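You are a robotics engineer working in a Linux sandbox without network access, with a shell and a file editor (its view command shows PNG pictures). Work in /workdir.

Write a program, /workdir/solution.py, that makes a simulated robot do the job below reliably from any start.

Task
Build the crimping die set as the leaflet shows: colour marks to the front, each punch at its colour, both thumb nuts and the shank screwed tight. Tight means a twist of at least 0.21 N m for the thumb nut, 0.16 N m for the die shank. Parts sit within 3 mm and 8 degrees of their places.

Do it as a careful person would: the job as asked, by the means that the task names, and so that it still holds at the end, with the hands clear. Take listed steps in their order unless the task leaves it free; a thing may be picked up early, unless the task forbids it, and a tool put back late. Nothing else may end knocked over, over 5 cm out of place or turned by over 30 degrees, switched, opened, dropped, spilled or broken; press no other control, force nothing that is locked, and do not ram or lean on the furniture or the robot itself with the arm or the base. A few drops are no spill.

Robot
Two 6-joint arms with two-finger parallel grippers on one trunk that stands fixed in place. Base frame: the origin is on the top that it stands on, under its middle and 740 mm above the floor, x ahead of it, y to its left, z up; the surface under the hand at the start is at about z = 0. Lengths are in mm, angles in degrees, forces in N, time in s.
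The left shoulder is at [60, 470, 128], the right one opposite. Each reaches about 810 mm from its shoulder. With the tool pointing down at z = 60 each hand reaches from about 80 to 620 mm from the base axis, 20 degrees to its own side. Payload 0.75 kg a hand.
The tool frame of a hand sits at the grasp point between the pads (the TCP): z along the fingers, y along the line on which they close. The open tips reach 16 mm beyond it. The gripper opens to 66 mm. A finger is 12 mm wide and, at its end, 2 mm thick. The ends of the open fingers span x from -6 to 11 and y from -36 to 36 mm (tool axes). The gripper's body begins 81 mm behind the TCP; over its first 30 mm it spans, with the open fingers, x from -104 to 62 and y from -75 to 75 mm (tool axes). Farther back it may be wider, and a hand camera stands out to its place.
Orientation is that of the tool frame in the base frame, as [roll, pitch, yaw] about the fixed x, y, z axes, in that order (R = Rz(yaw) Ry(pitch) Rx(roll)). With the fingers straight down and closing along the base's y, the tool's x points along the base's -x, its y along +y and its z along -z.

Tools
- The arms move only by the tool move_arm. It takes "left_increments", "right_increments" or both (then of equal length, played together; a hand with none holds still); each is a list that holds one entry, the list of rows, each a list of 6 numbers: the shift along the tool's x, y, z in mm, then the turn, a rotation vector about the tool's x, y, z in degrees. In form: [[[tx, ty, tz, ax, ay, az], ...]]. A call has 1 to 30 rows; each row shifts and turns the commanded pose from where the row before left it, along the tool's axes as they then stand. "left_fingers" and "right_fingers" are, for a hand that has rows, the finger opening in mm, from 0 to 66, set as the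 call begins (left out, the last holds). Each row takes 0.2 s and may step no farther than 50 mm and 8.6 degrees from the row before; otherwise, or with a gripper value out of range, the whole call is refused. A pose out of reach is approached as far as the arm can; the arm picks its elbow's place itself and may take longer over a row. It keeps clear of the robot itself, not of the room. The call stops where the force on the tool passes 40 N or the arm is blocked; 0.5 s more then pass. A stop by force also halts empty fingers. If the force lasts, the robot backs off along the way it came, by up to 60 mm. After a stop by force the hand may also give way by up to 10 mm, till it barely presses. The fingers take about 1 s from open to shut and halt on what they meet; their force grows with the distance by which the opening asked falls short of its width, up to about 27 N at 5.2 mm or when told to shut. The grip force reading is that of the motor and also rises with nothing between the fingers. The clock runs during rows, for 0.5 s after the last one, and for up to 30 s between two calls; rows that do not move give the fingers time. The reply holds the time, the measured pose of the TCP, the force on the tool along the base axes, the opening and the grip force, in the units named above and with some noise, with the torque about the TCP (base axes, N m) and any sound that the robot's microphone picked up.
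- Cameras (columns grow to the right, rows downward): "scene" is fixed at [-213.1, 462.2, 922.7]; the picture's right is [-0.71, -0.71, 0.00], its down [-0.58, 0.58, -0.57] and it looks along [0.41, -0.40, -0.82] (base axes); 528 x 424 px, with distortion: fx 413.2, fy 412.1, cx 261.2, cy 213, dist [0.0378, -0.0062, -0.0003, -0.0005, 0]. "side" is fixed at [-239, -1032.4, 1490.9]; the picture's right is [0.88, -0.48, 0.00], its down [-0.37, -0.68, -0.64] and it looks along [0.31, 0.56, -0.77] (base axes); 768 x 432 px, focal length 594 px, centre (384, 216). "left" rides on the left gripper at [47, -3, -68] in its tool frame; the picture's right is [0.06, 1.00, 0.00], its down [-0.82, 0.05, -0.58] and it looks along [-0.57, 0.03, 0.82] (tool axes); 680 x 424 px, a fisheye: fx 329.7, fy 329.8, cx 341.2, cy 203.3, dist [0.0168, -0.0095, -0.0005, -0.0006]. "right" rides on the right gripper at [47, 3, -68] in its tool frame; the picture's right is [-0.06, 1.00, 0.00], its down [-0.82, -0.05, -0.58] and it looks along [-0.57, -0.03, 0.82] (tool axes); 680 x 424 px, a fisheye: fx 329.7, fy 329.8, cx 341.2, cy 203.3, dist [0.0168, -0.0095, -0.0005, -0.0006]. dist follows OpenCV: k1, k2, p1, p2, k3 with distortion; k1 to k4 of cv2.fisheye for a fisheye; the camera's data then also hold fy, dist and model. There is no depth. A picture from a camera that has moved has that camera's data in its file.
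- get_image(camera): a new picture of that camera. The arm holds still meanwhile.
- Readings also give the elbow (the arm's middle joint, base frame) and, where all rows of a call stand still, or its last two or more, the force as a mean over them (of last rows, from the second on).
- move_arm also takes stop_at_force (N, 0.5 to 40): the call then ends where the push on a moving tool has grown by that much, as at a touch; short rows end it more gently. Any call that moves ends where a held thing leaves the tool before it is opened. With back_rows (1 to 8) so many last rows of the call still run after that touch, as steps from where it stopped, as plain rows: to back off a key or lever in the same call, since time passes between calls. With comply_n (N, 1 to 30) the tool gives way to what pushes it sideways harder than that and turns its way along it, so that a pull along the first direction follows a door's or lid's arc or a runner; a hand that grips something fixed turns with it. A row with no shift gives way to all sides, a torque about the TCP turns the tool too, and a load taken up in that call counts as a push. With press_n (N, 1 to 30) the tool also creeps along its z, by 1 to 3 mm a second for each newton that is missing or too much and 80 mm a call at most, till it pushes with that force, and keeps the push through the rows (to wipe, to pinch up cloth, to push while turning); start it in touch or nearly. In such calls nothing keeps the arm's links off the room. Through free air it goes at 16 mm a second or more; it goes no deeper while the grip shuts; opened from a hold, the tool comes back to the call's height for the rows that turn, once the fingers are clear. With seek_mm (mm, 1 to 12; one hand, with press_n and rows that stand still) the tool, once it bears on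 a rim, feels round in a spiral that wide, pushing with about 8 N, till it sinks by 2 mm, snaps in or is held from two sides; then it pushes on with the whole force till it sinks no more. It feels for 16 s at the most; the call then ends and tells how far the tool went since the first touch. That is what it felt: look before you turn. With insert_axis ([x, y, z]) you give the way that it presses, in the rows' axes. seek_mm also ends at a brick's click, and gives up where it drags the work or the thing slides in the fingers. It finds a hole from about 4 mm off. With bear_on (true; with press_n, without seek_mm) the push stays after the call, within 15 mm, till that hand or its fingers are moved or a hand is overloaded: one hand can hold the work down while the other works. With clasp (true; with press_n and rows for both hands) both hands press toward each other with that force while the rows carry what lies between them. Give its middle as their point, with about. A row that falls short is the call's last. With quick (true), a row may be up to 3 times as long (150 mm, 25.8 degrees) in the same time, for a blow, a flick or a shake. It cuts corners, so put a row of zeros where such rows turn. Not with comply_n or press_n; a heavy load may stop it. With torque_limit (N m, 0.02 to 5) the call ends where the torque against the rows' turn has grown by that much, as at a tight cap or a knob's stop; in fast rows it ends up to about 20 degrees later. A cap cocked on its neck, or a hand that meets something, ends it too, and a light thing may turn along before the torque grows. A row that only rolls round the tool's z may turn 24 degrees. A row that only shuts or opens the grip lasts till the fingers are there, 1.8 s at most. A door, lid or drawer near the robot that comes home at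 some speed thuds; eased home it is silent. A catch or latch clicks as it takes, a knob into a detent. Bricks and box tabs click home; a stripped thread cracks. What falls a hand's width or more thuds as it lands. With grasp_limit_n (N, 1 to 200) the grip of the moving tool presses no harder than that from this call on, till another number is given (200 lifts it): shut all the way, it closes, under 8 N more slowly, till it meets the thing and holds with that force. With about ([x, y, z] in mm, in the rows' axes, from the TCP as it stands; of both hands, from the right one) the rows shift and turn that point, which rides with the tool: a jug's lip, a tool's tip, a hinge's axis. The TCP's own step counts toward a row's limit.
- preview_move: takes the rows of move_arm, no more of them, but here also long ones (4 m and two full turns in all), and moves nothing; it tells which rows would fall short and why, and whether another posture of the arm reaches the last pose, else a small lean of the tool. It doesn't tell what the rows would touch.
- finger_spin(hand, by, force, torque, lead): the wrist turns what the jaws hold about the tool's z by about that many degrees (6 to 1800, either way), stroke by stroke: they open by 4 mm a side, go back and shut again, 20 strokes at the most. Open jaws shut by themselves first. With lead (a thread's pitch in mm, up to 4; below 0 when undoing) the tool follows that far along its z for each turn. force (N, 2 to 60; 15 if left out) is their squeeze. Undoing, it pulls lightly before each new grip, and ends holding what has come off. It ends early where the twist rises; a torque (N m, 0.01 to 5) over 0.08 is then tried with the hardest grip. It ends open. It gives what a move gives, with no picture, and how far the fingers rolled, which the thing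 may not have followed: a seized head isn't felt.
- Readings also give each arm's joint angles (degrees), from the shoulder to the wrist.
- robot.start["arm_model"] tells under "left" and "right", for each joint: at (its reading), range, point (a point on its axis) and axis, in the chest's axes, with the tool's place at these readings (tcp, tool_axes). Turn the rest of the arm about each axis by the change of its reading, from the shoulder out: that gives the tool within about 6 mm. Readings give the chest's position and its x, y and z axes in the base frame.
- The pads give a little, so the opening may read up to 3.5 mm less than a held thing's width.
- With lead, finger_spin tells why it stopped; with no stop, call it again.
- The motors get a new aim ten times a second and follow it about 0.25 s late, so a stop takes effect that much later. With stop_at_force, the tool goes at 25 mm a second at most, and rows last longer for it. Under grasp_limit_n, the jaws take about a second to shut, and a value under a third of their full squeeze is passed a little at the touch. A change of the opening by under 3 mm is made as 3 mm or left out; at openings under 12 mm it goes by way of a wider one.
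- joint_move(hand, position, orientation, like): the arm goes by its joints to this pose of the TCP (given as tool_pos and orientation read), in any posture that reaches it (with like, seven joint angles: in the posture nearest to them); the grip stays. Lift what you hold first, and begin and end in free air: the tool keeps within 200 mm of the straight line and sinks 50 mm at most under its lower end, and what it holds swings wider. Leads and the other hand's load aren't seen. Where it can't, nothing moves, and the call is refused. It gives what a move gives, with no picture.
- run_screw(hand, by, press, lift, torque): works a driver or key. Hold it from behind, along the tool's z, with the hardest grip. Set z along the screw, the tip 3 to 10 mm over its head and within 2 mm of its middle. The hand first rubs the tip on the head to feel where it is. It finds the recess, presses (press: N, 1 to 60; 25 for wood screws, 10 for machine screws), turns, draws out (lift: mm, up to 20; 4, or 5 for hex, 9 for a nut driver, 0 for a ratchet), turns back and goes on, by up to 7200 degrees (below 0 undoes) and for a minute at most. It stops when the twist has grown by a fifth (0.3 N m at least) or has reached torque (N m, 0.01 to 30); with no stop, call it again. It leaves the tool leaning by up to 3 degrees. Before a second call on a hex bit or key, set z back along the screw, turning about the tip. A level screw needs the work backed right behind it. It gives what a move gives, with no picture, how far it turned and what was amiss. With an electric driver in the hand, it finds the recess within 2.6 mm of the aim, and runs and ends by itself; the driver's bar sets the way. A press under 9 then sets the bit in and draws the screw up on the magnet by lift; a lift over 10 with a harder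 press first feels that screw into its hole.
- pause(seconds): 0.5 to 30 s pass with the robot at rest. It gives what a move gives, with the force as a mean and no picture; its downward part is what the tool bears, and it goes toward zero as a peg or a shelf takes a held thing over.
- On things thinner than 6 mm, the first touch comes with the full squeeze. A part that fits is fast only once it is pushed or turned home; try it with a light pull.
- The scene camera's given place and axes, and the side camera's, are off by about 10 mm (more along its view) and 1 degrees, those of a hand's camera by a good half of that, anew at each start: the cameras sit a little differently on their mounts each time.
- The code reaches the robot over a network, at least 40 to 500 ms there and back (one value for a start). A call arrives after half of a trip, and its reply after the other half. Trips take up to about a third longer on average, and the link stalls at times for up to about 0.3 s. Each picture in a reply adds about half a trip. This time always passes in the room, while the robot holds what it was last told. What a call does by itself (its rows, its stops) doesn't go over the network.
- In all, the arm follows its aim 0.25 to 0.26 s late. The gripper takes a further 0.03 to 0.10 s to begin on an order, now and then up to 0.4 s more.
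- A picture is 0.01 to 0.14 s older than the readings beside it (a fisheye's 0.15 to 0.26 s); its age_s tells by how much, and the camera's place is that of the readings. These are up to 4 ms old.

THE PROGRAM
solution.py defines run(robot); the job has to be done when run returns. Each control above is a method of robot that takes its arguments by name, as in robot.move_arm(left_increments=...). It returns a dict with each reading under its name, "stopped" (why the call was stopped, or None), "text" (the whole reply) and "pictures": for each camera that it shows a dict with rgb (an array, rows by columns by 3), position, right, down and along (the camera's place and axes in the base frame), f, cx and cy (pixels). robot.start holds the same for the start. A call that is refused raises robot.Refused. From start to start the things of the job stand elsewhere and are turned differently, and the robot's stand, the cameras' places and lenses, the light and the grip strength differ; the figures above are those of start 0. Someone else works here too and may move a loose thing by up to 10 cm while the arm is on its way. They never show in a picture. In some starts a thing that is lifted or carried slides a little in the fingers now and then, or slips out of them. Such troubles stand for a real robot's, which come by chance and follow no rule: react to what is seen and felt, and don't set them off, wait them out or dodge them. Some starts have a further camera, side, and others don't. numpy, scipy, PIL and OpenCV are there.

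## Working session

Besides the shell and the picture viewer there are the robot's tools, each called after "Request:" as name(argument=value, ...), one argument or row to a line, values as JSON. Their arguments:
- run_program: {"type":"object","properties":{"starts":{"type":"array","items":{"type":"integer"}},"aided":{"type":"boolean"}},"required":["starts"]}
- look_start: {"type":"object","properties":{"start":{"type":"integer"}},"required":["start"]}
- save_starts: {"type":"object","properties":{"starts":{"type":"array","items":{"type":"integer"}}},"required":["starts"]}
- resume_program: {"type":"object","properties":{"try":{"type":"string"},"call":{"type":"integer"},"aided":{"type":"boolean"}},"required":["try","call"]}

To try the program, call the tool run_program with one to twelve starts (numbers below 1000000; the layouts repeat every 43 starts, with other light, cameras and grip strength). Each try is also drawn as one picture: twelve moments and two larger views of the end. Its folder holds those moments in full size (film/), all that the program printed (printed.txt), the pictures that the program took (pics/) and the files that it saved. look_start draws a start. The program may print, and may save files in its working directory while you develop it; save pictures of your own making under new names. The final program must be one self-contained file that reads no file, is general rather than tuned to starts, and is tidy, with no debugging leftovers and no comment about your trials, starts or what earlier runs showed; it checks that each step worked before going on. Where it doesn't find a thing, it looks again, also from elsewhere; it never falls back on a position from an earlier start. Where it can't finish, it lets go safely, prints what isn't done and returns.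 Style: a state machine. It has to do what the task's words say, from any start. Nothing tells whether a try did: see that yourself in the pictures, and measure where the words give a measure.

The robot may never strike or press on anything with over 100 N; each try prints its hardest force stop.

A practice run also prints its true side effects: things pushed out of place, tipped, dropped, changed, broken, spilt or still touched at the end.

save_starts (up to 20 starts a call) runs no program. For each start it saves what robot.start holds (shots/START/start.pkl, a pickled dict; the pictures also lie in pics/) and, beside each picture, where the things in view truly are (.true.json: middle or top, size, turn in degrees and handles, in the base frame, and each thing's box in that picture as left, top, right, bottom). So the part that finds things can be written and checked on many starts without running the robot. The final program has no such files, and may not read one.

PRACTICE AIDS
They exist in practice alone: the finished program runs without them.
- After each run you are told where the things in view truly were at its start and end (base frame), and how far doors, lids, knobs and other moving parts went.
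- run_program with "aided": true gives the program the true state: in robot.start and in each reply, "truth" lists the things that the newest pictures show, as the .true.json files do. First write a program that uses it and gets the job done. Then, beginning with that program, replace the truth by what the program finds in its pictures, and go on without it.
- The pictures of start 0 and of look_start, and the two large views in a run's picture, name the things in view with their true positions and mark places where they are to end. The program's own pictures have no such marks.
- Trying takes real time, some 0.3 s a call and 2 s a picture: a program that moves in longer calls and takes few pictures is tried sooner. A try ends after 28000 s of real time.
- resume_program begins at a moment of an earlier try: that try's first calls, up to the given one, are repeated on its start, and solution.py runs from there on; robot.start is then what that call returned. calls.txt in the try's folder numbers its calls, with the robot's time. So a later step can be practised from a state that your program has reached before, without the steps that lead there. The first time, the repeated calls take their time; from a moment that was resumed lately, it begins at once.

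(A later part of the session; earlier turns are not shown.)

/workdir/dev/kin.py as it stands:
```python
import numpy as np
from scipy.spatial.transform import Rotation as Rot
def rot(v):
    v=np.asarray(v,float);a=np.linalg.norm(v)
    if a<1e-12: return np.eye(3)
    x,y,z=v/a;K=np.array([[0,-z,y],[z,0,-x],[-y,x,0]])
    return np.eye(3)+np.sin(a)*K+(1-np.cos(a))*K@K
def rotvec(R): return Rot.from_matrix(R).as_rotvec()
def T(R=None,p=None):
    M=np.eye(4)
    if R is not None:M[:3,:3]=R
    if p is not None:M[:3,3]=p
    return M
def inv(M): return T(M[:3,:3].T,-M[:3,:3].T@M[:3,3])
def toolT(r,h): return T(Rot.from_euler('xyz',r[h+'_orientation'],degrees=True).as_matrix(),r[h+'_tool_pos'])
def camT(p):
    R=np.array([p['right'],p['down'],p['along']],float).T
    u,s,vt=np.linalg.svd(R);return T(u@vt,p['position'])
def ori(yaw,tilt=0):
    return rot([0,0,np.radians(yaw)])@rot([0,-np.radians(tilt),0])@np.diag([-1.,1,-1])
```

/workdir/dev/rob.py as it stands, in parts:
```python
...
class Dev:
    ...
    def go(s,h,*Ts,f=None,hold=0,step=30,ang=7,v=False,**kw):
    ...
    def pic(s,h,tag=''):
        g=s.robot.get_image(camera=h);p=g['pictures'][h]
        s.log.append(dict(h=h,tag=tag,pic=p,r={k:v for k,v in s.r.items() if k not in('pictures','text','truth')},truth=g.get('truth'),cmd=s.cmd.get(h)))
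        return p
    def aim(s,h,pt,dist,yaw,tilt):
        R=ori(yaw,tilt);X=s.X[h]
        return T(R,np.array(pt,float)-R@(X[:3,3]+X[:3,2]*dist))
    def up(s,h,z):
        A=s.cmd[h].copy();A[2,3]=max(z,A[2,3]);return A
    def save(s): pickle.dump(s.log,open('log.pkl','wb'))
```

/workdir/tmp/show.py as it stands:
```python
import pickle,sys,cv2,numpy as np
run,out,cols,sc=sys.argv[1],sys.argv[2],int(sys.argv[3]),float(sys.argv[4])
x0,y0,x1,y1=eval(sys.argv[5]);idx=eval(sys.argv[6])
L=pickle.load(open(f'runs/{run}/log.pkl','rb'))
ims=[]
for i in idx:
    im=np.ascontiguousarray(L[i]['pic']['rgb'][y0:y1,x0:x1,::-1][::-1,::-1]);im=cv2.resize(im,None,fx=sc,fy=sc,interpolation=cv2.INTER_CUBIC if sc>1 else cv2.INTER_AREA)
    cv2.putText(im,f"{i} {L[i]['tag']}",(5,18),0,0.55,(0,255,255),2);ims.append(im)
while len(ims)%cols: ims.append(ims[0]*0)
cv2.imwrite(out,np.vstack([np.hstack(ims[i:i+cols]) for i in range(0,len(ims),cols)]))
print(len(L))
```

```bash
cd /workdir; cat >> dev/kin.py <<'E'
SH={'left':np.array([60,470,128.]),'right':np.array([60,-470,128.])}
SG={'left':np.array([-1,1,1,-1,1,-1.]),'right':np.ones(6)}
LIM=np.array([[-175,175],[-104,70],[2,178],[-175,175],[-105,126],[-175,175.]])
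def Rz(a): return np.array([[np.cos(a),-np.sin(a),0],[np.sin(a),np.cos(a),0],[0,0,1]])
def Ry(a): return np.array([[np.cos(a),0,np.sin(a)],[0,1,0],[-np.sin(a),0,np.cos(a)]])
def getq(r,h): return np.array(r[h+'_joint angles'])[[0,1,3,4,5,6]]*SG[h]
def fk(h,q,full=False):
    a=np.radians(q);R1=Rz(a[0]);R2=R1@Ry(a[1]);E=SH[h]+R2@[60,0,300];R3=R2@Ry(a[2]);W=E+R3@[0,0,300]
    R4=R3@Rz(a[3]);R5=R4@Ry(a[4]);R6=R5@Rz(a[5]);M=T(R6,W+R6@[0,0,199.75])
    if full: return M,[SH[h],SH[h],E,W,W,W],[R1[:,2],R1[:,1],R2[:,1],R3[:,2],R4[:,1],R5[:,2]]
    return M
def ik(h,M):
    W=M[:3,3]-199.75*M[:3,2]-SH[h];q1=np.arctan2(W[1],W[0]);r=np.hypot(W[0],W[1]);D=np.hypot(r,W[2]);L=np.hypot(60,300)
    c=(D*D-L*L-300**2)/(2*L*300)
    if abs(c)>1:return None
    e=np.arccos(c);o=np.arctan2(60,300)
    q2=np.arctan2(r,W[2])-np.arctan2(300*np.sin(e),L+300*np.cos(e))-o;q3=e+o
    R=(Rz(q1)@Ry(q2+q3)).T@M[:3,:3]
    q5=np.arccos(R[2,2]);q4=np.arctan2(R[1,2],R[0,2]);q6=np.arctan2(R[2,1],-R[2,0])
    return np.degrees([q1,q2,q3,q4,q5,q6])
def ok(h,M,m=2):
    q=ik(h,M);return q is not None and (q>LIM[:,0]+m).all() and (q<LIM[:,1]-m).all()
E
cat > tmp/t5.py <<'E'
import sys,pickle; sys.path.insert(0,'dev')
from kin import *
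np.set_printoptions(precision=2,suppress=True,linewidth=200)
L=pickle.load(open('runs/005_start15/log.pkl','rb'))
for i,e in list(enumerate(L))[::4]:
    h=e['h'];M=toolT(e['r'],h);q=getq(e['r'],h);F=fk(h,q);X=inv(M)@camT(e['pic'])
    print(i,h[0],M[:3,3]-F[:3,3],np.degrees(rotvec(M[:3,:3]@F[:3,:3].T)),ik(h,M)-q,X[:3,3],np.degrees(rotvec(X[:3,:3])))
E
python3 tmp/t5.py
cat > solution.py <<'E'
import sys; sys.path.insert(0,'/workdir/dev')
from rob import *
def brief(r,h):
    print('   ',' | '.join(l for l in r['text'].split('\n') if not (l.startswith('left' if h=='right' else 'right') or l.startswith('chest') or 'elbow' in l or 'allow' in l or 'joint ang' in l)))
def run(robot):
    d=Dev(robot);h='right'
    def jm(h,M):
        t=time.time()
        r=d.r=robot.joint_move(hand=h,position=M[:3,3].tolist(),orientation=Rot.from_matrix(M[:3,:3]).as_euler('xyz',degrees=True).tolist());d.cmd[h]=M
        print('jm',M[:3,3],time.time()-t);brief(r,h)
    t=time.time();r=robot.preview_move(right_increments=[[[0,0,0,0,0,0]]]);print(r,time.time()-t)
    r=robot.preview_move(right_increments=[[[0,0,10,0,0,0],[-400,0,0,0,0,0],[400,0,0,0,0,0],[0,0,0,0,0,200]]]);print(r)
    jm(h,T(ori(0),[350,-450,200]))
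    d.go(h,d.cmd[h],v=True)
    d.go(h,T(ori(0),[380,-450,60]),v=True,f=0,hold=2)
    z=[[0,0,0,0,0,0]]
    r=robot.move_arm(right_increments=[[[0,0,5,0,0,0]]*14],stop_at_force=6);brief(r,h)
    r=robot.move_arm(right_increments=[z*3]);brief(r,h)
    r=robot.move_arm(right_increments=[[[0,0,-10,0,0,0]]*3+z*2]);brief(r,h)
    r=robot.move_arm(right_increments=[z*8],press_n=8);brief(r,h)
    r=robot.move_arm(right_increments=[z*3]);brief(r,h)
    r=robot.move_arm(right_increments=[[[0,0,-10,0,0,0]]*3+z*2]);brief(r,h)
    jm(h,T(ori(0),[380,-450,60]))
    for zz in (30,20,15,10,5,0,-5,-10): d.go(h,T(ori(0),[380,-450,zz]),v=True,hold=2)
    d.go(h,T(ori(0),[380,-450,100]),v=True,hold=2,f=66)
    for x in (381,382,383,384,386,388,390,389,388,387,385,383,380): d.go(h,T(ori(0),[x,-450,100]),v=True,hold=1)
    def visit(h,c,tag,views):
        az=np.degrees(np.arctan2(c[1]-SH[h][1],c[0]-SH[h][0]))
        first=True
        for dist,dy,tilt in views:
            B=d.aim(h,c,dist,az+dy,tilt)
            if not ok(h,B): print('skip',tag);continue
            if first:
                U=B.copy();U[2,3]=130
                d.go(h,d.up(h,130),U,B,hold=1);first=False
            else: d.go(h,B,hold=1)
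            d.pic(h,tag)
    visit('right',[432,-201,8],'nut',[(120,0,0),(140,0,35)])
    visit('right',[266,-64,8],'top',[(180,0,0),(150,50,0),(170,0,30)])
    visit('right',[262,-345,12],'shank',[(150,0,-15),(145,0,0),(150,-20,30),(150,-70,20),(150,50,20),(150,140,10)])
    d.go('right',d.up('right',200))
    d.go('left',T(ori(0),[330,110,200]),hold=1)
    d.go('right',d.aim('right',[330,110,260],260,90,55),hold=1,v=True);d.pic('right','hand')
    d.go('left',T(ori(-90),[330,110,200]),hold=1);d.pic('right','hand')
    d.go('left',T(ori(-90),[330,110,200]),hold=6,f=20);d.pic('right','hand')
    d.go('right',T(ori(90,70),[330,-200,250]),hold=1,v=True)
    for f in (66,55,44,33,22,12,0):
        d.go('right',d.cmd['right'],hold=4,f=f,v=True);d.pic('right','f%d'%f)
    d.save()
E
```

```text
0 l [-0.56  0.07 -0.2 ] [-0.02 -0.   -0.04] [-0.01 -0.09  0.19 -0.   -0.1   0.04] [ 47.68  -2.73 -67.72] [-28.09 -26.44  83.6 ]
4 l [-0.32 -0.06 -0.03] [-0.07 -0.07  0.05] [-0.03 -0.09  0.14 -0.02 -0.15 -0.07] [ 47.81  -3.06 -68.18] [-28.04 -26.39  83.7 ]
8 l [-0.25  0.57 -0.32] [-0.01 -0.02  0.09] [ 0.01 -0.07  0.17  0.16 -0.12 -0.21] [ 47.74  -3.03 -68.62] [-28.02 -26.5   83.7 ]
12 l [-0.36  0.28 -0.19] [-0.05  0.    0.12] [ 0.07 -0.08  0.12 -0.06 -0.06 -0.03] [ 47.38  -2.92 -68.12] [-28.14 -26.39  83.7 ]
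16 l [ 0.17  0.33 -0.39] [ 0.   -0.02  0.06] [ 0.04 -0.05  0.13  0.02 -0.08 -0.03] [ 47.62  -3.17 -68.2 ] [-28.07 -26.42  83.68]
20 l [-0.34  0.43 -0.59] [0.04 0.05 0.07] [-0.01 -0.05  0.14 -0.01 -0.02 -0.09] [ 46.74  -2.95 -68.59] [-28.02 -26.53  83.69]
24 l [-0.49  0.27 -0.32] [ 0.01  0.01 -0.03] [-0.11 -0.07  0.11 -0.02 -0.03 -0.07] [ 47.5   -2.86 -67.99] [-28.1  -26.42  83.62]
28 r [-0.43 -0.24 -0.08] [-0.06  0.07 -0.1 ] [-0.01 -0.09  0.21  0.05 -0.03  0.11] [ 46.1    2.55 -69.84] [-26.96 -28.52  90.17]
32 r [-0.19 -0.63  0.42] [ 0.1   0.01 -0.06] [-0.05 -0.17  0.13  0.06 -0.04  0.01] [ 45.78   2.62 -68.41] [-26.87 -28.54  90.23]
36 r [-0.3  -0.37 -0.52] [ 0.02  0.01 -0.01] [-0.28 -0.09  0.12  0.22  0.07 -0.34] [ 46.19   3.78 -68.16] [-26.87 -28.6   90.25]
40 r [-0.77 -0.06  0.3 ] [ 0.12 -0.01 -0.05] [ 0.08 -0.16  0.16  0.02 -0.16  0.06] [ 46.2    2.08 -67.94] [-26.87 -28.49  90.21]
```

Request:
run_program(
  starts=[15],
)

```text
start 15: the program ran to its end; ended at 101 s after 79 calls; force stops 3, the hardest at 63 N; side effects: none; picture: runs/006_start15/film.png
truly, at the start (base frame, mm): die shoe middle [185.0, 152.0, 63.0], turned 131.0 degrees; anvil middle [155.0, 344.0, 12.0], turned -52.0 degrees; strip guide middle [301.0, 316.0, 10.0], turned 148.0 degrees; stop post middle [362.0, 391.0, 20.0], turned -125.0 degrees; die spring middle [412.0, 395.0, 25.0], turned -96.0 degrees; guide bush middle [388.0, 238.0, 14.0], turned 100.0 degrees; strip guide middle [340.0, 70.0, 10.0], turned 46.0 degrees; stop post middle [475.0, 425.0, 20.0], turned 113.0 degrees; die spring middle [477.0, 314.0, 25.0], turned -128.0 degrees; guide bush middle [237.0, 312.0, 14.0], turned 169.0 degrees; punch plate middle [467.0, 91.0, 6.0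], turned -101.0 degrees; wire punch middle [188.0, -249.0, 26.0], turned -106.0 degrees; sleeve punch middle [211.0, -168.0, 26.0], turned -106.0 degrees; trim punch middle [200.0, -209.0, 26.0], turned -106.0 degrees; top plate middle [266.0, -64.0, 11.0], turned 11.0 degrees; thumb nut middle [432.0, -201.0, 8.0], turned -109.0 degrees
truly, at the end (base frame, mm): die shoe middle [185.0, 152.0, 63.0], turned 131.0 degrees; anvil middle [155.0, 344.0, 12.0], turned -52.0 degrees; strip guide middle [301.0, 316.0, 10.0], turned 148.0 degrees; stop post middle [362.0, 391.0, 20.0], turned -125.0 degrees; die spring middle [412.0, 395.0, 25.0], turned -96.0 degrees; guide bush middle [388.0, 238.0, 14.0], turned 100.0 degrees; strip guide middle [340.0, 70.0, 10.0], turned 46.0 degrees; stop post middle [475.0, 425.0, 20.0], turned 113.0 degrees; die spring middle [477.0, 314.0, 25.0], turned -128.0 degrees; guide bush middle [237.0, 312.0, 14.0], turned 169.0 degrees; punch plate middle [467.0, 91.0, 6.0], turned -101.0 degrees; wire punch middle [188.0, -249.0, 26.0], turned -106.0 degrees; sleeve punch middle [211.0, -168.0, 26.0], turned -106.0 degrees; trim punch middle [200.0, -209.0, 26.0], turned -106.0 degrees; top plate middle [266.0, -64.0, 11.0], turned 11.0 degrees; thumb nut middle [432.0, -201.0, 8.0], turned -109.0 degrees
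d pose is now the measured one
go right [ 377.6 -447.2   16. ] err [0. 0. 0.] [0. 0. 0.] t 25.8 F [-0.5, -0.1, 5.0] 0.0 0.0
go right [ 380. -450.  100.] err [-2.1 -0.6 -5.1] [-0.   1.   0.3] t 27.4 F [0.2, -0.7, -2.3] 65.8 0.0
go right [ 381. -450.  100.] err [-2.9 -0.6 -4.5] [-0.   0.9  0.3] t 28.4 F [-0.1, 0.7, -0.9] 65.8 0.1
go right [ 382. -450.  100.] err [-2.9 -0.7 -3.7] [-0.   0.7  0.3] t 29.4 F [-2.3, 0.1, -1.0] 65.8 0.0
go right [ 383. -450.  100.] err [-2.2 -0.5 -2.7] [0.1 0.4 0.3] t 30.4 F [-2.4, 0.1, -0.5] 65.8 0.0
go right [ 384. -450.  100.] err [-2.4 -0.4 -2. ] [0.1 0.3 0.3] t 31.4 F [-3.7, -0.3, -1.1] 65.8 0.0
go right [ 386. -450.  100.] err [-2.1 -0.4 -1.5] [0.1 0.1 0.3] t 32.4 F [-4.1, -0.1, -1.0] 65.8 0.2
go right [ 388. -450.  100.] err [-1.7 -0.3 -1.4] [0.1 0.1 0.3] t 33.4 F [-3.0, -0.7, -0.5] 65.8 0.1
go right [ 390. -450.  100.] err [-1.5 -0.1 -1.2] [0.1 0.1 0.3] t 34.3 F [-4.2, 0.2, -0.4] 65.8 0.1
go right [ 389. -450.  100.] err [-0.4 -0.1 -1.1] [0.1 0.1 0.3] t 35.3 F [-0.5, -0.8, -1.0] 65.8 0.0
go right [ 388. -450.  100.] err [ 0.6 -0.1 -1.1] [0.1 0.1 0.3] t 36.3 F [0.5, 0.2, -0.7] 65.8 0.0
go right [ 387. -450.  100.] err [ 1.5 -0.1 -1.3] [0.1 0.  0.3] t 37.3 F [3.0, 1.0, 0.1] 65.8 0.0
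go right [ 385. -450.  100.] err [ 1.3 -0.5 -3.3] [0.1 0.4 0.3] t 38.3 F [4.4, -0.1, 0.1] 65.8 0.1
go right [ 383. -450.  100.] err [ 1.5 -0.5 -3.8] [0.1 0.5 0.2] t 39.3 F [4.6, -0.3, -0.9] 65.8 0.0
go right [ 380. -450.  100.] err [ 1.6 -0.5 -3.2] [0.1 0.4 0.2] t 40.3 F [4.7, 0.1, -0.1] 65.8 0.0
go right [324.8 -66.5 258.3] err [  4.7   7.1 -14.5] [-2.17  3.32  3.53] t 79.6 F [0.8, 1.1, 0.9] 65.8 0.0
go right [ 330. -200.  250.] err [ 12.5  13.2 -16.6] [-2.48  4.62  3.67] t 87.8 F [4.1, 1.0, 0.9] 65.8 0.0
go right [ 330. -200.  250.] err [ 12.4  13.1 -16.5] [-2.38  4.64  3.76] t 89.4 F [4.0, 1.3, 0.1] 65.8 0.1
go right [ 330. -200.  250.] err [ 12.2  12.9 -16.5] [-2.38  4.61  3.67] t 91.3 F [3.8, 1.3, 0.1] 54.8 0.0
go right [ 330. -200.  250.] err [ 12.1  12.7 -16.4] [-2.38  4.57  3.58] t 93.2 F [3.9, 1.3, 0.1] 43.8 0.1
go right [ 330. -200.  250.] err [ 11.7  12.7 -16.3] [-2.38  4.61  3.67] t 95.2 F [0.3, 0.9, -1.4] 32.8 0.1
go right [ 330. -200.  250.] err [ 12.1  12.6 -16.4] [-2.39  4.53  3.48] t 97.1 F [3.6, 1.1, -0.5] 21.8 0.1
go right [ 330. -200.  250.] err [ 11.6  12.5 -16.1] [-2.38  4.61  3.67] t 99.0 F [0.8, 0.8, -1.0] 11.8 0.1
go right [ 330. -200.  250.] err [ 12.2  12.5 -16.3] [-2.4   4.46  3.5 ] t 101.0 F [3.4, 1.2, -0.4] 0.0 21.7
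```

```bash
cd /workdir; head -32 runs/006_start15/printed.txt | cut -c1-900;  python3 tmp/show.py 006_start15 tmp/b.png 6 1.2 "(220,80,460,320)" "list(range(11))"; python3 tmp/show.py 006_start15 tmp/c.png 3 0.85 "(0,0,680,424)" "[11,12,13,14,17,20]"
```

```text
{'stopped': None, 'text': 'every row is in reach', 'every row is in reach': '', 'pictures': {}} 0.3250465393066406
{'stopped': None, 'text': 'right hand would fall short: row 2, 3, 4 (row 2: the arm is stretched; short by 387.0 mm and 0.0 degrees; another posture of the arm reaches the last pose)', 'right hand would fall short': 'row 2, 3, 4 (row 2: the arm is stretched; short by 387.0 mm and 0.0 degrees; another posture of the arm reaches the last pose)', 'pictures': {}}
jm [ 350. -450.  200.] 1.269662857055664
    t: 2.8 | right_tool_pos: [351.0, -448.3, 193.9] | right_orientation: [-179.8, -1.1, -179.7] | right_wrist_force: [4.3, 1.5, 1.8] | right_torque: [-0.05, 0.04, -0.04] | right_finger_gap: 66.0 | right_grasp_force: 0.0
go right [ 350. -450.  200.] err [ 0.7  1.7 -6.3] [-0.2  1.1  0.3] t 3.5 F [4.4, 0.9, 1.9] 66.0 0.1
go right [ 380. -450.   60.] err [-1.1  2.1 -1.4] [-0.   0.3  0.2] t 5.6 F [-0.2, 0.9, 2.6] 0.0 21.1
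    t: 8.3 | right_tool_pos: [378.5, -448.4, 16.3] | right_orientation: [-179.9, -0.6, -179.7] | right_wrist_force: [-2.8, -0.3, -0.4] | right_torque: [-0.02, -0.05, 0.03] | right_finger_gap: 0.0 | right_grasp_force: 22.4 | stopped in row 11 (right hand): the force on the tool changed by as much as was asked; the commanded pose now lies on the row's line, as far along as the tool got
    t: 9.5 | right_tool_pos: [379.6, -448.2, 16.1] | right_orientation: [-180.0, -0.2, -179.7] | right_wrist_force: [0.8, 0.7, 0.3] | right_mean force: [0.49, -0.01, 0.18] | right_torque: [-0.03, 0.03, 0.02] | right_finger_gap: 0.0 | right_grasp_force: 21.5
    t: 11.1 | right_tool_pos: [375.2, -448.4, 40.3] | right_orientation: [-179.9, -1.2, -179.7] | right_wrist_force: [0.2, -0.8, -3.6] | right_mean force: [0.37, -0.14, -2.95] | right_torque: [0.02, -0.06, 0.04] | right_finger_gap: 0.0 | right_grasp_force: 22.0
    t: 13.3 | right_tool_pos: [381.3, -448.2, 22.8] | right_orientation: [-180.0, 0.4, -179.7] | right_wrist_force: [0.8, 0.0, 2.4] | right_mean force: [0.22, -0.2, 0.9] | right_torque: [0.01, 0.06, -0.02] | right_finger_gap: 0.0 | right_grasp_force: 21.8
    t: 14.5 | right_tool_pos: [381.1, -448.2, 22.6] | right_orientation: [-180.0, 0.4, -179.7] | right_wrist_force: [1.0, 0.5, 1.7] | right_mean force: [0.32, 0.12, 2.07] | right_torque: [-0.02, 0.07, 0.01] | right_finger_gap: 0.0 | right_grasp_force: 21.5
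    t: 16.1 | right_tool_pos: [374.6, -448.5, 44.1] | right_orientation: [-179.9, -1.2, -179.7] | right_wrist_force: [0.9, 0.2, -3.5] | right_mean force: [-0.14, -0.11, -2.96] | right_torque: [0.01, -0.09, -0.03] | right_finger_gap: 0.0 | right_grasp_force: 21.4
jm [ 380. -450.   60.] 0.41341376304626465
    t: 16.9 | right_tool_pos: [372.9, -448.7, 49.1] | right_orientation: [-179.9, -1.8, -179.6] | right_wrist_force: [-0.2, 0.5, -4.1] | right_torque: [-0.01, -0.07, -0.03] | right_finger_gap: 0.0 | right_grasp_force: 21.8
go right [ 380. -450.   30.] err [-1.   1.6 -0.8] [-0.   0.4  0.4] t 18.1 F [0.0, -0.1, 2.6] 0.0 21.7
go right [ 380. -450.   20.] err [-1.9  0.4 -0.8] [-0.   0.5  0.2] t 19.3 F [0.0, 0.6, 1.7] 0.0 21.8
go right [ 380. -450.   15.] err [-1.7  0.5  1.2] [-0.   0.4  0.2] t 20.5 F [-1.7, -0.2, 9.5] 0.0 22.1
go right [ 380. -450.   10.] err [-1.7  0.5  6. ] [-0.   0.4  0.1] t 21.7 F [-10.2, -1.0, 24.5] 0.0 21.6
go right [ 380. -450.    5.] err [-1.7  0.5 10.8] [-0.   0.3  0.1] t 22.9 F [-12.2, 0.2, 37.4] 0.0 22.2
STOP stopped in row 2 (right hand): the force on the tool passed its limit at 53 N (the readings are from after the stop); the commanded pose is now the measured one
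go right [ 377.7 -447.1   16.2] err [0. 0. 0.] [0. 0. 0.] t 23.8 F [-1.9, -0.5, 0.6] 0.0 0.0
STOP stopped in row 3 (right hand): the force on the tool passed its limit at 50 N (the readings are from after the stop); the commanded pose is now the measured one
go right [ 377.6 -447.2   16.1] err [0. 0. 0.] [0. 0. 0.] t 24.8 F [-1.1, 0.1, 1.6] 0.0 0.0
STOP stopped in row 3 (right hand): the force on the tool passed its limit at 63 N (the readings are from after the stop); the commanded pose is now the measured one
go right [ 377.6 -447.2   16. ] err [0. 0. 0.] [0. 0. 0.] t 25.8 F [-0.5, -0.1, 5.0] 0.0 0.0
go right [ 380. -450.  100.] err [-2.1 -0.6 -5.1] [-0.   1.   0.3] t 27.4 F [0.2, -0.7, -2.3] 65.8 0.0
go right [ 381. -450.  100.] err [-2.9 -0.6 -4.5] [-0.   0.9  0.3] t 28.4 F [-0.1, 0.7, -0.9] 65.8 0.1
go right [ 382. -450.  100.] err [-2.9 -0.7 -3.7] [-0.   0.7  0.3] t 29.4 F [-2.3, 0.1, -1.0] 65.8 0.0
go right [ 383. -450.  100.] err [-2.2 -0.5 -2.7] [0.1 0.4 0.3] t 30.4 F [-2.4, 0.1, -0.5] 65.8 0.0
go right [ 384. -450.  100.] err [-2.4 -0.4 -2. ] [0.1 0.3 0.3] t 31.4 F [-3.7, -0.3, -1.1] 65.8 0.0
go right [ 386. -450.  100.] err [-2.1 -0.4 -1.5] [0.1 0.1 0.3] t 32.4 F [-4.1, -0.1, -1.0] 65.8 0.2
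go right [ 388. -450.  100.] err [-1.7 -0.3 -1.4] [0.1 0.1 0.3] t 33.4 F [-3.0, -0.7, -0.5] 65.8 0.1
21
21
```

View /workdir/tmp/b.png

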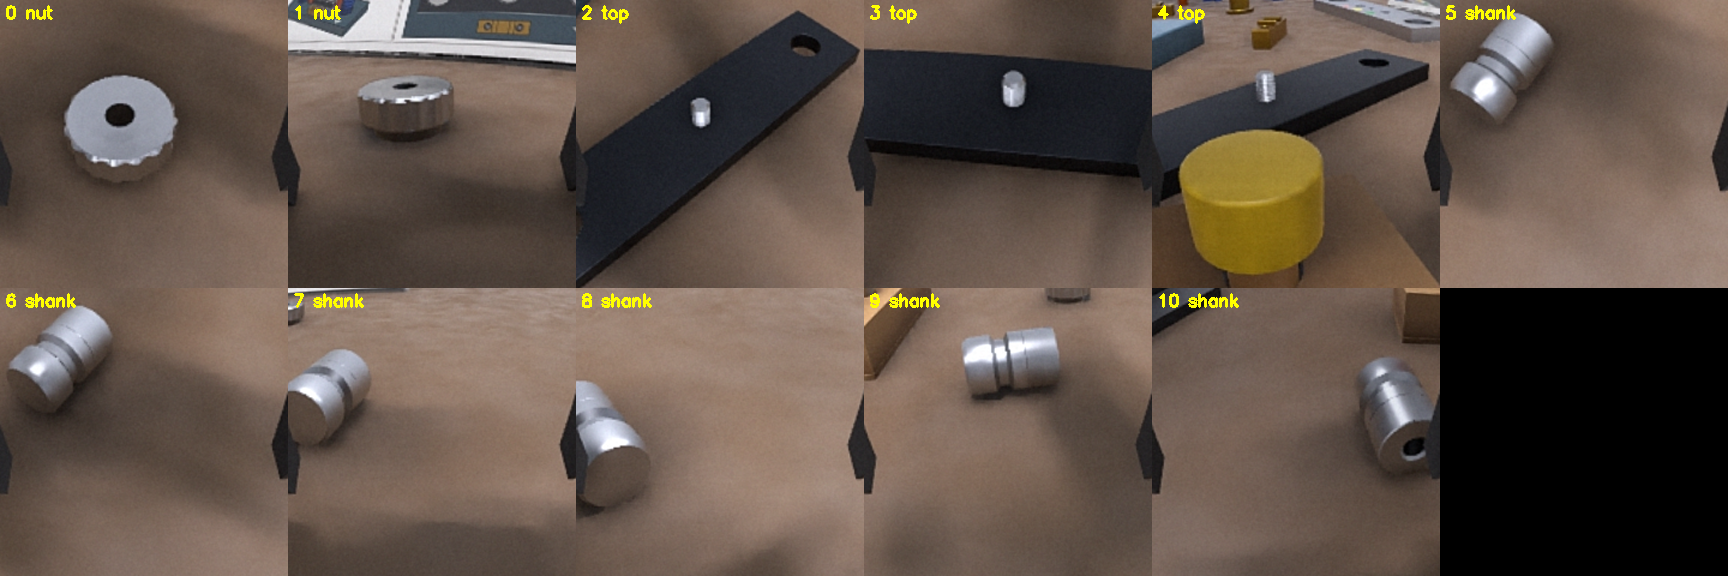

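View /workdir/tmp/c.png

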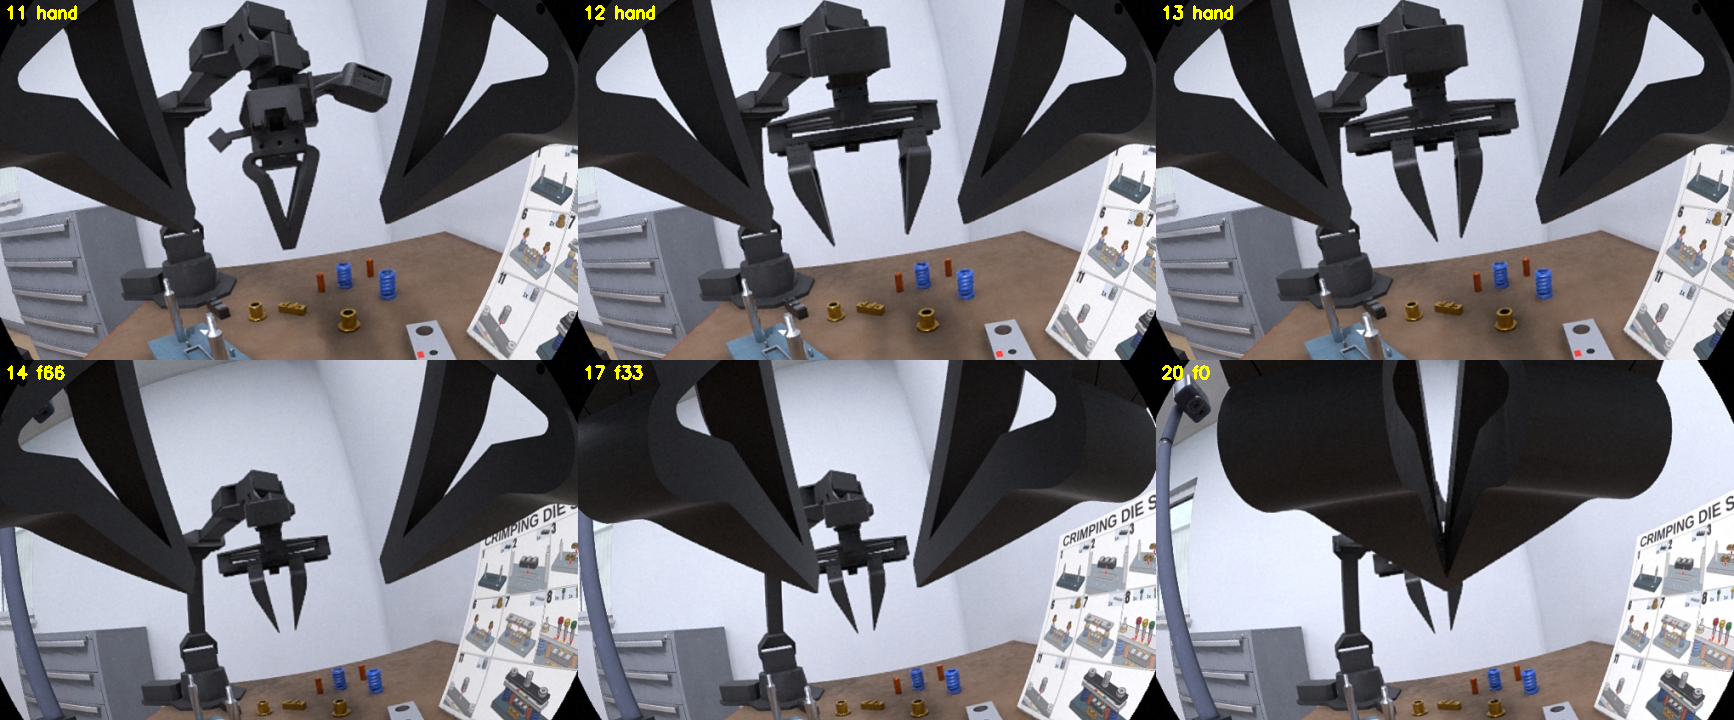

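```bash
cd /workdir; cat > dev/vis0.py <<'E'
import numpy as np, cv2
from kin import *
FX,FY,CX,CY=329.7,329.8,341.2,203.3
K=np.array([0.0168,-0.0095,-0.0005,-0.0006])
def proj(P):
    r=np.hypot(P[...,0],P[...,1])+1e-9;t=np.arctan2(r,P[...,2]);t2=t*t
    d=t*(1+t2*(K[0]+t2*(K[1]+t2*(K[2]+t2*K[3]))))/r
    return np.stack([CX+FX*d*P[...,0],CY+FY*d*P[...,1]],-1)
def ray(uv):
    uv=np.asarray(uv,float);x=(uv[...,0]-CX)/FX;y=(uv[...,1]-CY)/FY;d=np.hypot(x,y)+1e-9;t=d.copy()
    for _ in range(6):
        t2=t*t;t=d/(1+t2*(K[0]+t2*(K[1]+t2*(K[2]+t2*K[3]))))
    s=np.sin(t)/d;return np.stack([x*s,y*s,np.cos(t)],-1)
def xf(M,P): return P@M[:3,:3].T+M[:3,3]
def crop(im,x0,y0,x1,y1,sc,grid=20):
    o=cv2.resize(np.ascontiguousarray(im[y0:y1,x0:x1,::-1]),None,fx=sc,fy=sc,interpolation=cv2.INTER_CUBIC)
    if grid:
        for x in range(-(-x0//grid)*grid,x1,grid):
            X=int((x-x0+.5)*sc);cv2.line(o,(X,0),(X,8),(0,255,255));cv2.putText(o,str(x),(X-12,22),0,0.4,(0,255,255))
        for y in range(-(-y0//grid)*grid,y1,grid):
            Y=int((y-y0+.5)*sc);cv2.line(o,(0,Y),(8,Y),(0,255,255));cv2.putText(o,str(y),(10,Y+4),0,0.4,(0,255,255))
    return o
E
cat > solution.py <<'E'
import sys; sys.path.insert(0,'/workdir/dev')
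from rob import *
def run(robot):
    d=Dev(robot)
    tr={t['name']:t for t in robot.start['truth']}
    s=tr['die shoe'];W=T(Rz(np.radians(s['yaw'])),[*s['centre'][:2],0])
    rng=np.random.default_rng(1)
    def path_ok(h,A,B):
        q0=ik(h,A)
        for u in np.linspace(0,1,25):
            M=T(A[:3,:3]@rot(u*rotvec(A[:3,:3].T@B[:3,:3])),A[:3,3]*(1-u)+B[:3,3]*u)
            if not ok(h,M,4):return False
            q=ik(h,M)
            if abs(q-q0).max()>30 or q[4]<20: return False
            q0=q
        return True
    def view(h,B,tag):
        A=d.cmd[h];A2=d.up(h,175);U=B.copy();U[2,3]=max(175,U[2,3])
        if not(path_ok(h,A,A2) and path_ok(h,A2,U) and path_ok(h,U,B)): return False
        r=d.go(h,A2,U,B,hold=2);d.pic(h,tag)
        if 'reach' in r['text']: print('reach!',tag)
        return True
    home={'left':T(ori(-30),[330,400,230]),'right':T(ori(30),[330,-400,230])}
    d.go('left',home['left'])
    for h in('right','left'):
        for yaw in (90,-90):
          for pt,dist,tilt in (([0,0,20],150,0),([0,0,20],150,-25),([0,0,20],190,25),([75,0,100],170,30),([-75,0,100],170,30)):
            if dist==170:
                p=W[:3,:3]@pt+W[:3,3];B=d.aim(h,p,dist,s['yaw']+yaw,tilt)
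            else: B=d.aim(h,W[:3,:3]@pt+W[:3,3],dist,s['yaw']+yaw,tilt)
            print(h,yaw,pt,B[2,3].round(),view(h,B,'close'))
        n=0
        for i in range(500):
            pt=rng.uniform([-90,-50,20],[90,50,60]);az=np.degrees(np.arctan2(W[1,3]-SH[h][1],W[0,3]-SH[h][0]))
            B=d.aim(h,W[:3,:3]@pt+W[:3,3],rng.uniform(200,330),az+rng.uniform(-150,150),rng.uniform(-25,15))
            if B[2,3]>165 and view(h,B,'far'): n+=1
            if n>=22:break
        d.go(h,d.up(h,200),T(d.cmd[h][:3,:3],home[h][:3,3]))
    d.save()
E
```

```text
(no output)
```

Request:
run_program(
  starts=[13,16,17],
  aided=true,
)

```text
start 13: the program ran to its end; ended at 241 s after 110 calls; force stops 0; side effects: none; picture: runs/007_start13/film.png
truly, at the start (base frame, mm): die shoe middle [238.0, -50.0, 63.0], turned -90.0 degrees; anvil middle [95.0, 59.0, 12.0], turned -72.0 degrees; strip guide middle [381.0, -24.0, 10.0], turned -141.0 degrees; stop post middle [388.0, 315.0, 20.0], turned -168.0 degrees; die spring middle [209.0, 227.0, 25.0], turned -68.0 degrees; guide bush middle [545.0, 260.0, 14.0], turned -19.0 degrees; strip guide middle [236.0, 384.0, 10.0], turned 34.0 degrees; stop post middle [145.0, -90.0, 20.0], turned 161.0 degrees; die spring middle [120.0, 155.0, 25.0], turned -83.0 degrees; guide bush middle [114.0, 344.0, 14.0], turned -67.0 degrees; punch plate middle [437.0, 143.0, 6.0], turned -5.0 degrees; wire punch middle [127.0, -242.0, 26.0], turned -96.0 degrees; sleeve punch middle [135.0, -158.0, 26.0], turned -96.0 degrees; trim punch middle [131.0, -200.0, 26.0], turned -96.0 degrees; top plate middle [377.0, -214.0, 11.0], turned 91.0 degrees; thumb nut middle [297.0, -250.0, 8.0], turned -81.0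 degrees
truly, at the end (base frame, mm): die shoe middle [238.0, -50.0, 63.0], turned -90.0 degrees; anvil middle [95.0, 59.0, 12.0], turned -72.0 degrees; strip guide middle [381.0, -24.0, 10.0], turned -141.0 degrees; stop post middle [388.0, 315.0, 20.0], turned -168.0 degrees; die spring middle [209.0, 227.0, 25.0], turned -68.0 degrees; guide bush middle [545.0, 260.0, 14.0], turned -19.0 degrees; strip guide middle [236.0, 384.0, 10.0], turned 34.0 degrees; stop post middle [145.0, -90.0, 20.0], turned 161.0 degrees; die spring middle [120.0, 155.0, 25.0], turned -83.0 degrees; guide bush middle [114.0, 344.0, 14.0], turned -67.0 degrees; punch plate middle [437.0, 143.0, 6.0], turned -5.0 degrees; wire punch middle [127.0, -242.0, 26.0], turned -96.0 degrees; sleeve punch middle [135.0, -158.0, 26.0], turned -96.0 degrees; trim punch middle [131.0, -200.0, 26.0], turned -96.0 degrees; top plate middle [377.0, -214.0, 11.0], turned 91.0 degrees; thumb nut middle [297.0, -250.0, 8.0], turned -81.0 degrees
right 90 [0, 0, 20] 74.0 True
right 90 [0, 0, 20] 85.0 True
right 90 [0, 0, 20] 72.0 True
right 90 [75, 0, 100] 136.0 True
right 90 [-75, 0, 100] 136.0 True
right -90 [0, 0, 20] 74.0 False
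right -90 [0, 0, 20] 85.0 False
right -90 [0, 0, 20] 72.0 False
right -90 [75, 0, 100] 136.0 False
right -90 [-75, 0, 100] 136.0 False
left 90 [0, 0, 20] 75.0 True
left 90 [0, 0, 20] 86.0 False
left 90 [0, 0, 20] 73.0 True
left 90 [75, 0, 100] 136.0 False
left 90 [-75, 0, 100] 136.0 True
left -90 [0, 0, 20] 75.0 False
left -90 [0, 0, 20] 86.0 True
left -90 [0, 0, 20] 73.0 False
left -90 [75, 0, 100] 136.0 False
left -90 [-75, 0, 100] 136.0 False

start 16: the program ran to its end; ended at 211 s after 103 calls; force stops 0; side effects: none; picture: runs/007_start16/film.png
truly, at the start (base frame, mm): die shoe middle [206.0, -79.0, 63.0], turned -163.0 degrees; anvil middle [275.0, 409.0, 12.0], turned 174.0 degrees; strip guide middle [111.0, 284.0, 10.0], turned 101.0 degrees; stop post middle [129.0, 169.0, 20.0], turned -19.0 degrees; die spring middle [175.0, 361.0, 25.0], turned 82.0 degrees; guide bush middle [24.0, 90.0, 14.0], turned -105.0 degrees; strip guide middle [238.0, 56.0, 10.0], turned 108.0 degrees; stop post middle [195.0, 126.0, 20.0], turned -159.0 degrees; die spring middle [219.0, 238.0, 25.0], turned -47.0 degrees; guide bush middle [292.0, 328.0, 14.0], turned 161.0 degrees; punch plate middle [356.0, 154.0, 6.0], turned -84.0 degrees; wire punch middle [141.0, -284.0, 26.0], turned -105.0 degrees; sleeve punch middle [162.0, -203.0, 26.0], turned -105.0 degrees; trim punch middle [152.0, -244.0, 26.0], turned -105.0 degrees; top plate middle [368.0, -256.0, 11.0], turned -91.0 degrees; thumb nut middle [243.0, -195.0, 8.0], turned -84.0 degrees
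truly, at the end (base frame, mm): die shoe middle [206.0, -79.0, 63.0], turned -163.0 degrees; anvil middle [275.0, 409.0, 12.0], turned 174.0 degrees; strip guide middle [111.0, 284.0, 10.0], turned 101.0 degrees; stop post middle [129.0, 169.0, 20.0], turned -19.0 degrees; die spring middle [175.0, 361.0, 25.0], turned 82.0 degrees; guide bush middle [24.0, 90.0, 14.0], turned -105.0 degrees; strip guide middle [238.0, 56.0, 10.0], turned 108.0 degrees; stop post middle [195.0, 126.0, 20.0], turned -159.0 degrees; die spring middle [219.0, 238.0, 25.0], turned -47.0 degrees; guide bush middle [292.0, 328.0, 14.0], turned 161.0 degrees; punch plate middle [356.0, 154.0, 6.0], turned -84.0 degrees; wire punch middle [141.0, -284.0, 26.0], turned -105.0 degrees; sleeve punch middle [162.0, -203.0, 26.0], turned -105.0 degrees; trim punch middle [152.0, -244.0, 26.0], turned -105.0 degrees; top plate middle [368.0, -256.0, 11.0], turned -91.0 degrees; thumb nut middle [243.0, -195.0, 8.0], turned -84.0 degrees
right 90 [0, 0, 20] 74.0 True
right 90 [0, 0, 20] 85.0 True
right 90 [0, 0, 20] 72.0 False
right 90 [75, 0, 100] 136.0 False
right 90 [-75, 0, 100] 136.0 False
right -90 [0, 0, 20] 74.0 False
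right -90 [0, 0, 20] 85.0 False
right -90 [0, 0, 20] 72.0 False
right -90 [75, 0, 100] 136.0 False
right -90 [-75, 0, 100] 136.0 False
left 90 [0, 0, 20] 74.0 True
left 90 [0, 0, 20] 86.0 False
left 90 [0, 0, 20] 73.0 True
left 90 [75, 0, 100] 136.0 True
left 90 [-75, 0, 100] 136.0 True
left -90 [0, 0, 20] 74.0 False
left -90 [0, 0, 20] 86.0 False
left -90 [0, 0, 20] 73.0 False
left -90 [75, 0, 100] 136.0 False
left -90 [-75, 0, 100] 136.0 False

start 17: the program ran to its end; ended at 260 s after 112 calls; force stops 0; side effects: none; picture: runs/007_start17/film.png
truly, at the start (base frame, mm): die shoe middle [261.0, -7.0, 63.0], turned -71.0 degrees; anvil middle [578.0, 219.0, 12.0], turned -24.0 degrees; strip guide middle [148.0, 347.0, 10.0], turned 72.0 degrees; stop post middle [365.0, 181.0, 20.0], turned -125.0 degrees; die spring middle [295.0, 193.0, 25.0], turned 81.0 degrees; guide bush middle [154.0, 236.0, 14.0], turned 57.0 degrees; strip guide middle [438.0, 261.0, 10.0], turned 88.0 degrees; stop post middle [199.0, 143.0, 20.0], turned 140.0 degrees; die spring middle [347.0, 235.0, 25.0], turned -66.0 degrees; guide bush middle [324.0, 371.0, 14.0], turned 68.0 degrees; punch plate middle [454.0, -11.0, 6.0], turned -88.0 degrees; wire punch middle [262.0, -285.0, 26.0], turned -62.0 degrees; sleeve punch middle [223.0, -210.0, 26.0], turned -62.0 degrees; trim punch middle [243.0, -247.0, 26.0], turned -62.0 degrees; top plate middle [471.0, -252.0, 11.0], turned -113.0 degrees; thumb nut middle [335.0, -213.0, 8.0], turned -105.0 degrees
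truly, at the end (base frame, mm): die shoe middle [261.0, -7.0, 63.0], turned -71.0 degrees; anvil middle [578.0, 219.0, 12.0], turned -24.0 degrees; strip guide middle [148.0, 347.0, 10.0], turned 72.0 degrees; stop post middle [365.0, 181.0, 20.0], turned -125.0 degrees; die spring middle [295.0, 193.0, 25.0], turned 81.0 degrees; guide bush middle [154.0, 236.0, 14.0], turned 57.0 degrees; strip guide middle [438.0, 261.0, 10.0], turned 88.0 degrees; stop post middle [199.0, 143.0, 20.0], turned 140.0 degrees; die spring middle [347.0, 235.0, 25.0], turned -66.0 degrees; guide bush middle [324.0, 371.0, 14.0], turned 68.0 degrees; punch plate middle [454.0, -11.0, 6.0], turned -88.0 degrees; wire punch middle [262.0, -285.0, 26.0], turned -62.0 degrees; sleeve punch middle [223.0, -210.0, 26.0], turned -62.0 degrees; trim punch middle [243.0, -247.0, 26.0], turned -62.0 degrees; top plate middle [471.0, -252.0, 11.0], turned -113.0 degrees; thumb nut middle [335.0, -213.0, 8.0], turned -105.0 degrees
right 90 [0, 0, 20] 74.0 True
right 90 [0, 0, 20] 85.0 False
right 90 [0, 0, 20] 72.0 True
right 90 [75, 0, 100] 135.0 True
right 90 [-75, 0, 100] 135.0 True
right -90 [0, 0, 20] 74.0 True
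right -90 [0, 0, 20] 85.0 True
right -90 [0, 0, 20] 72.0 False
right -90 [75, 0, 100] 135.0 False
right -90 [-75, 0, 100] 135.0 False
left 90 [0, 0, 20] 75.0 True
left 90 [0, 0, 20] 86.0 True
left 90 [0, 0, 20] 73.0 True
left 90 [75, 0, 100] 136.0 False
left 90 [-75, 0, 100] 136.0 True
left -90 [0, 0, 20] 75.0 False
left -90 [0, 0, 20] 86.0 False
left -90 [0, 0, 20] 73.0 False
left -90 [75, 0, 100] 136.0 False
left -90 [-75, 0, 100] 136.0 False
```

```bash
cd /workdir; python3 - <<'E'
import sys,pickle; sys.path.insert(0,'dev')
from vis0 import *
L=pickle.load(open('runs/007_start13/log.pkl','rb'))
a=crop(L[1]['pic']['rgb'],140,60,540,320,2.2);b=crop(L[2]['pic']['rgb'],140,60,540,320,2.2)
c=crop(L[3]['pic']['rgb'],240,60,440,320,2.2);d=crop(L[4]['pic']['rgb'],240,60,440,320,2.2)
L=pickle.load(open('runs/007_start17/log.pkl','rb'))
e=crop(L[1]['pic']['rgb'],140,60,540,320,2.2)
cv2.imwrite('tmp/b.png',np.vstack([np.hstack([a,b]),np.hstack([c,d,e])])[::1])
E
```

```text
(no output)
```

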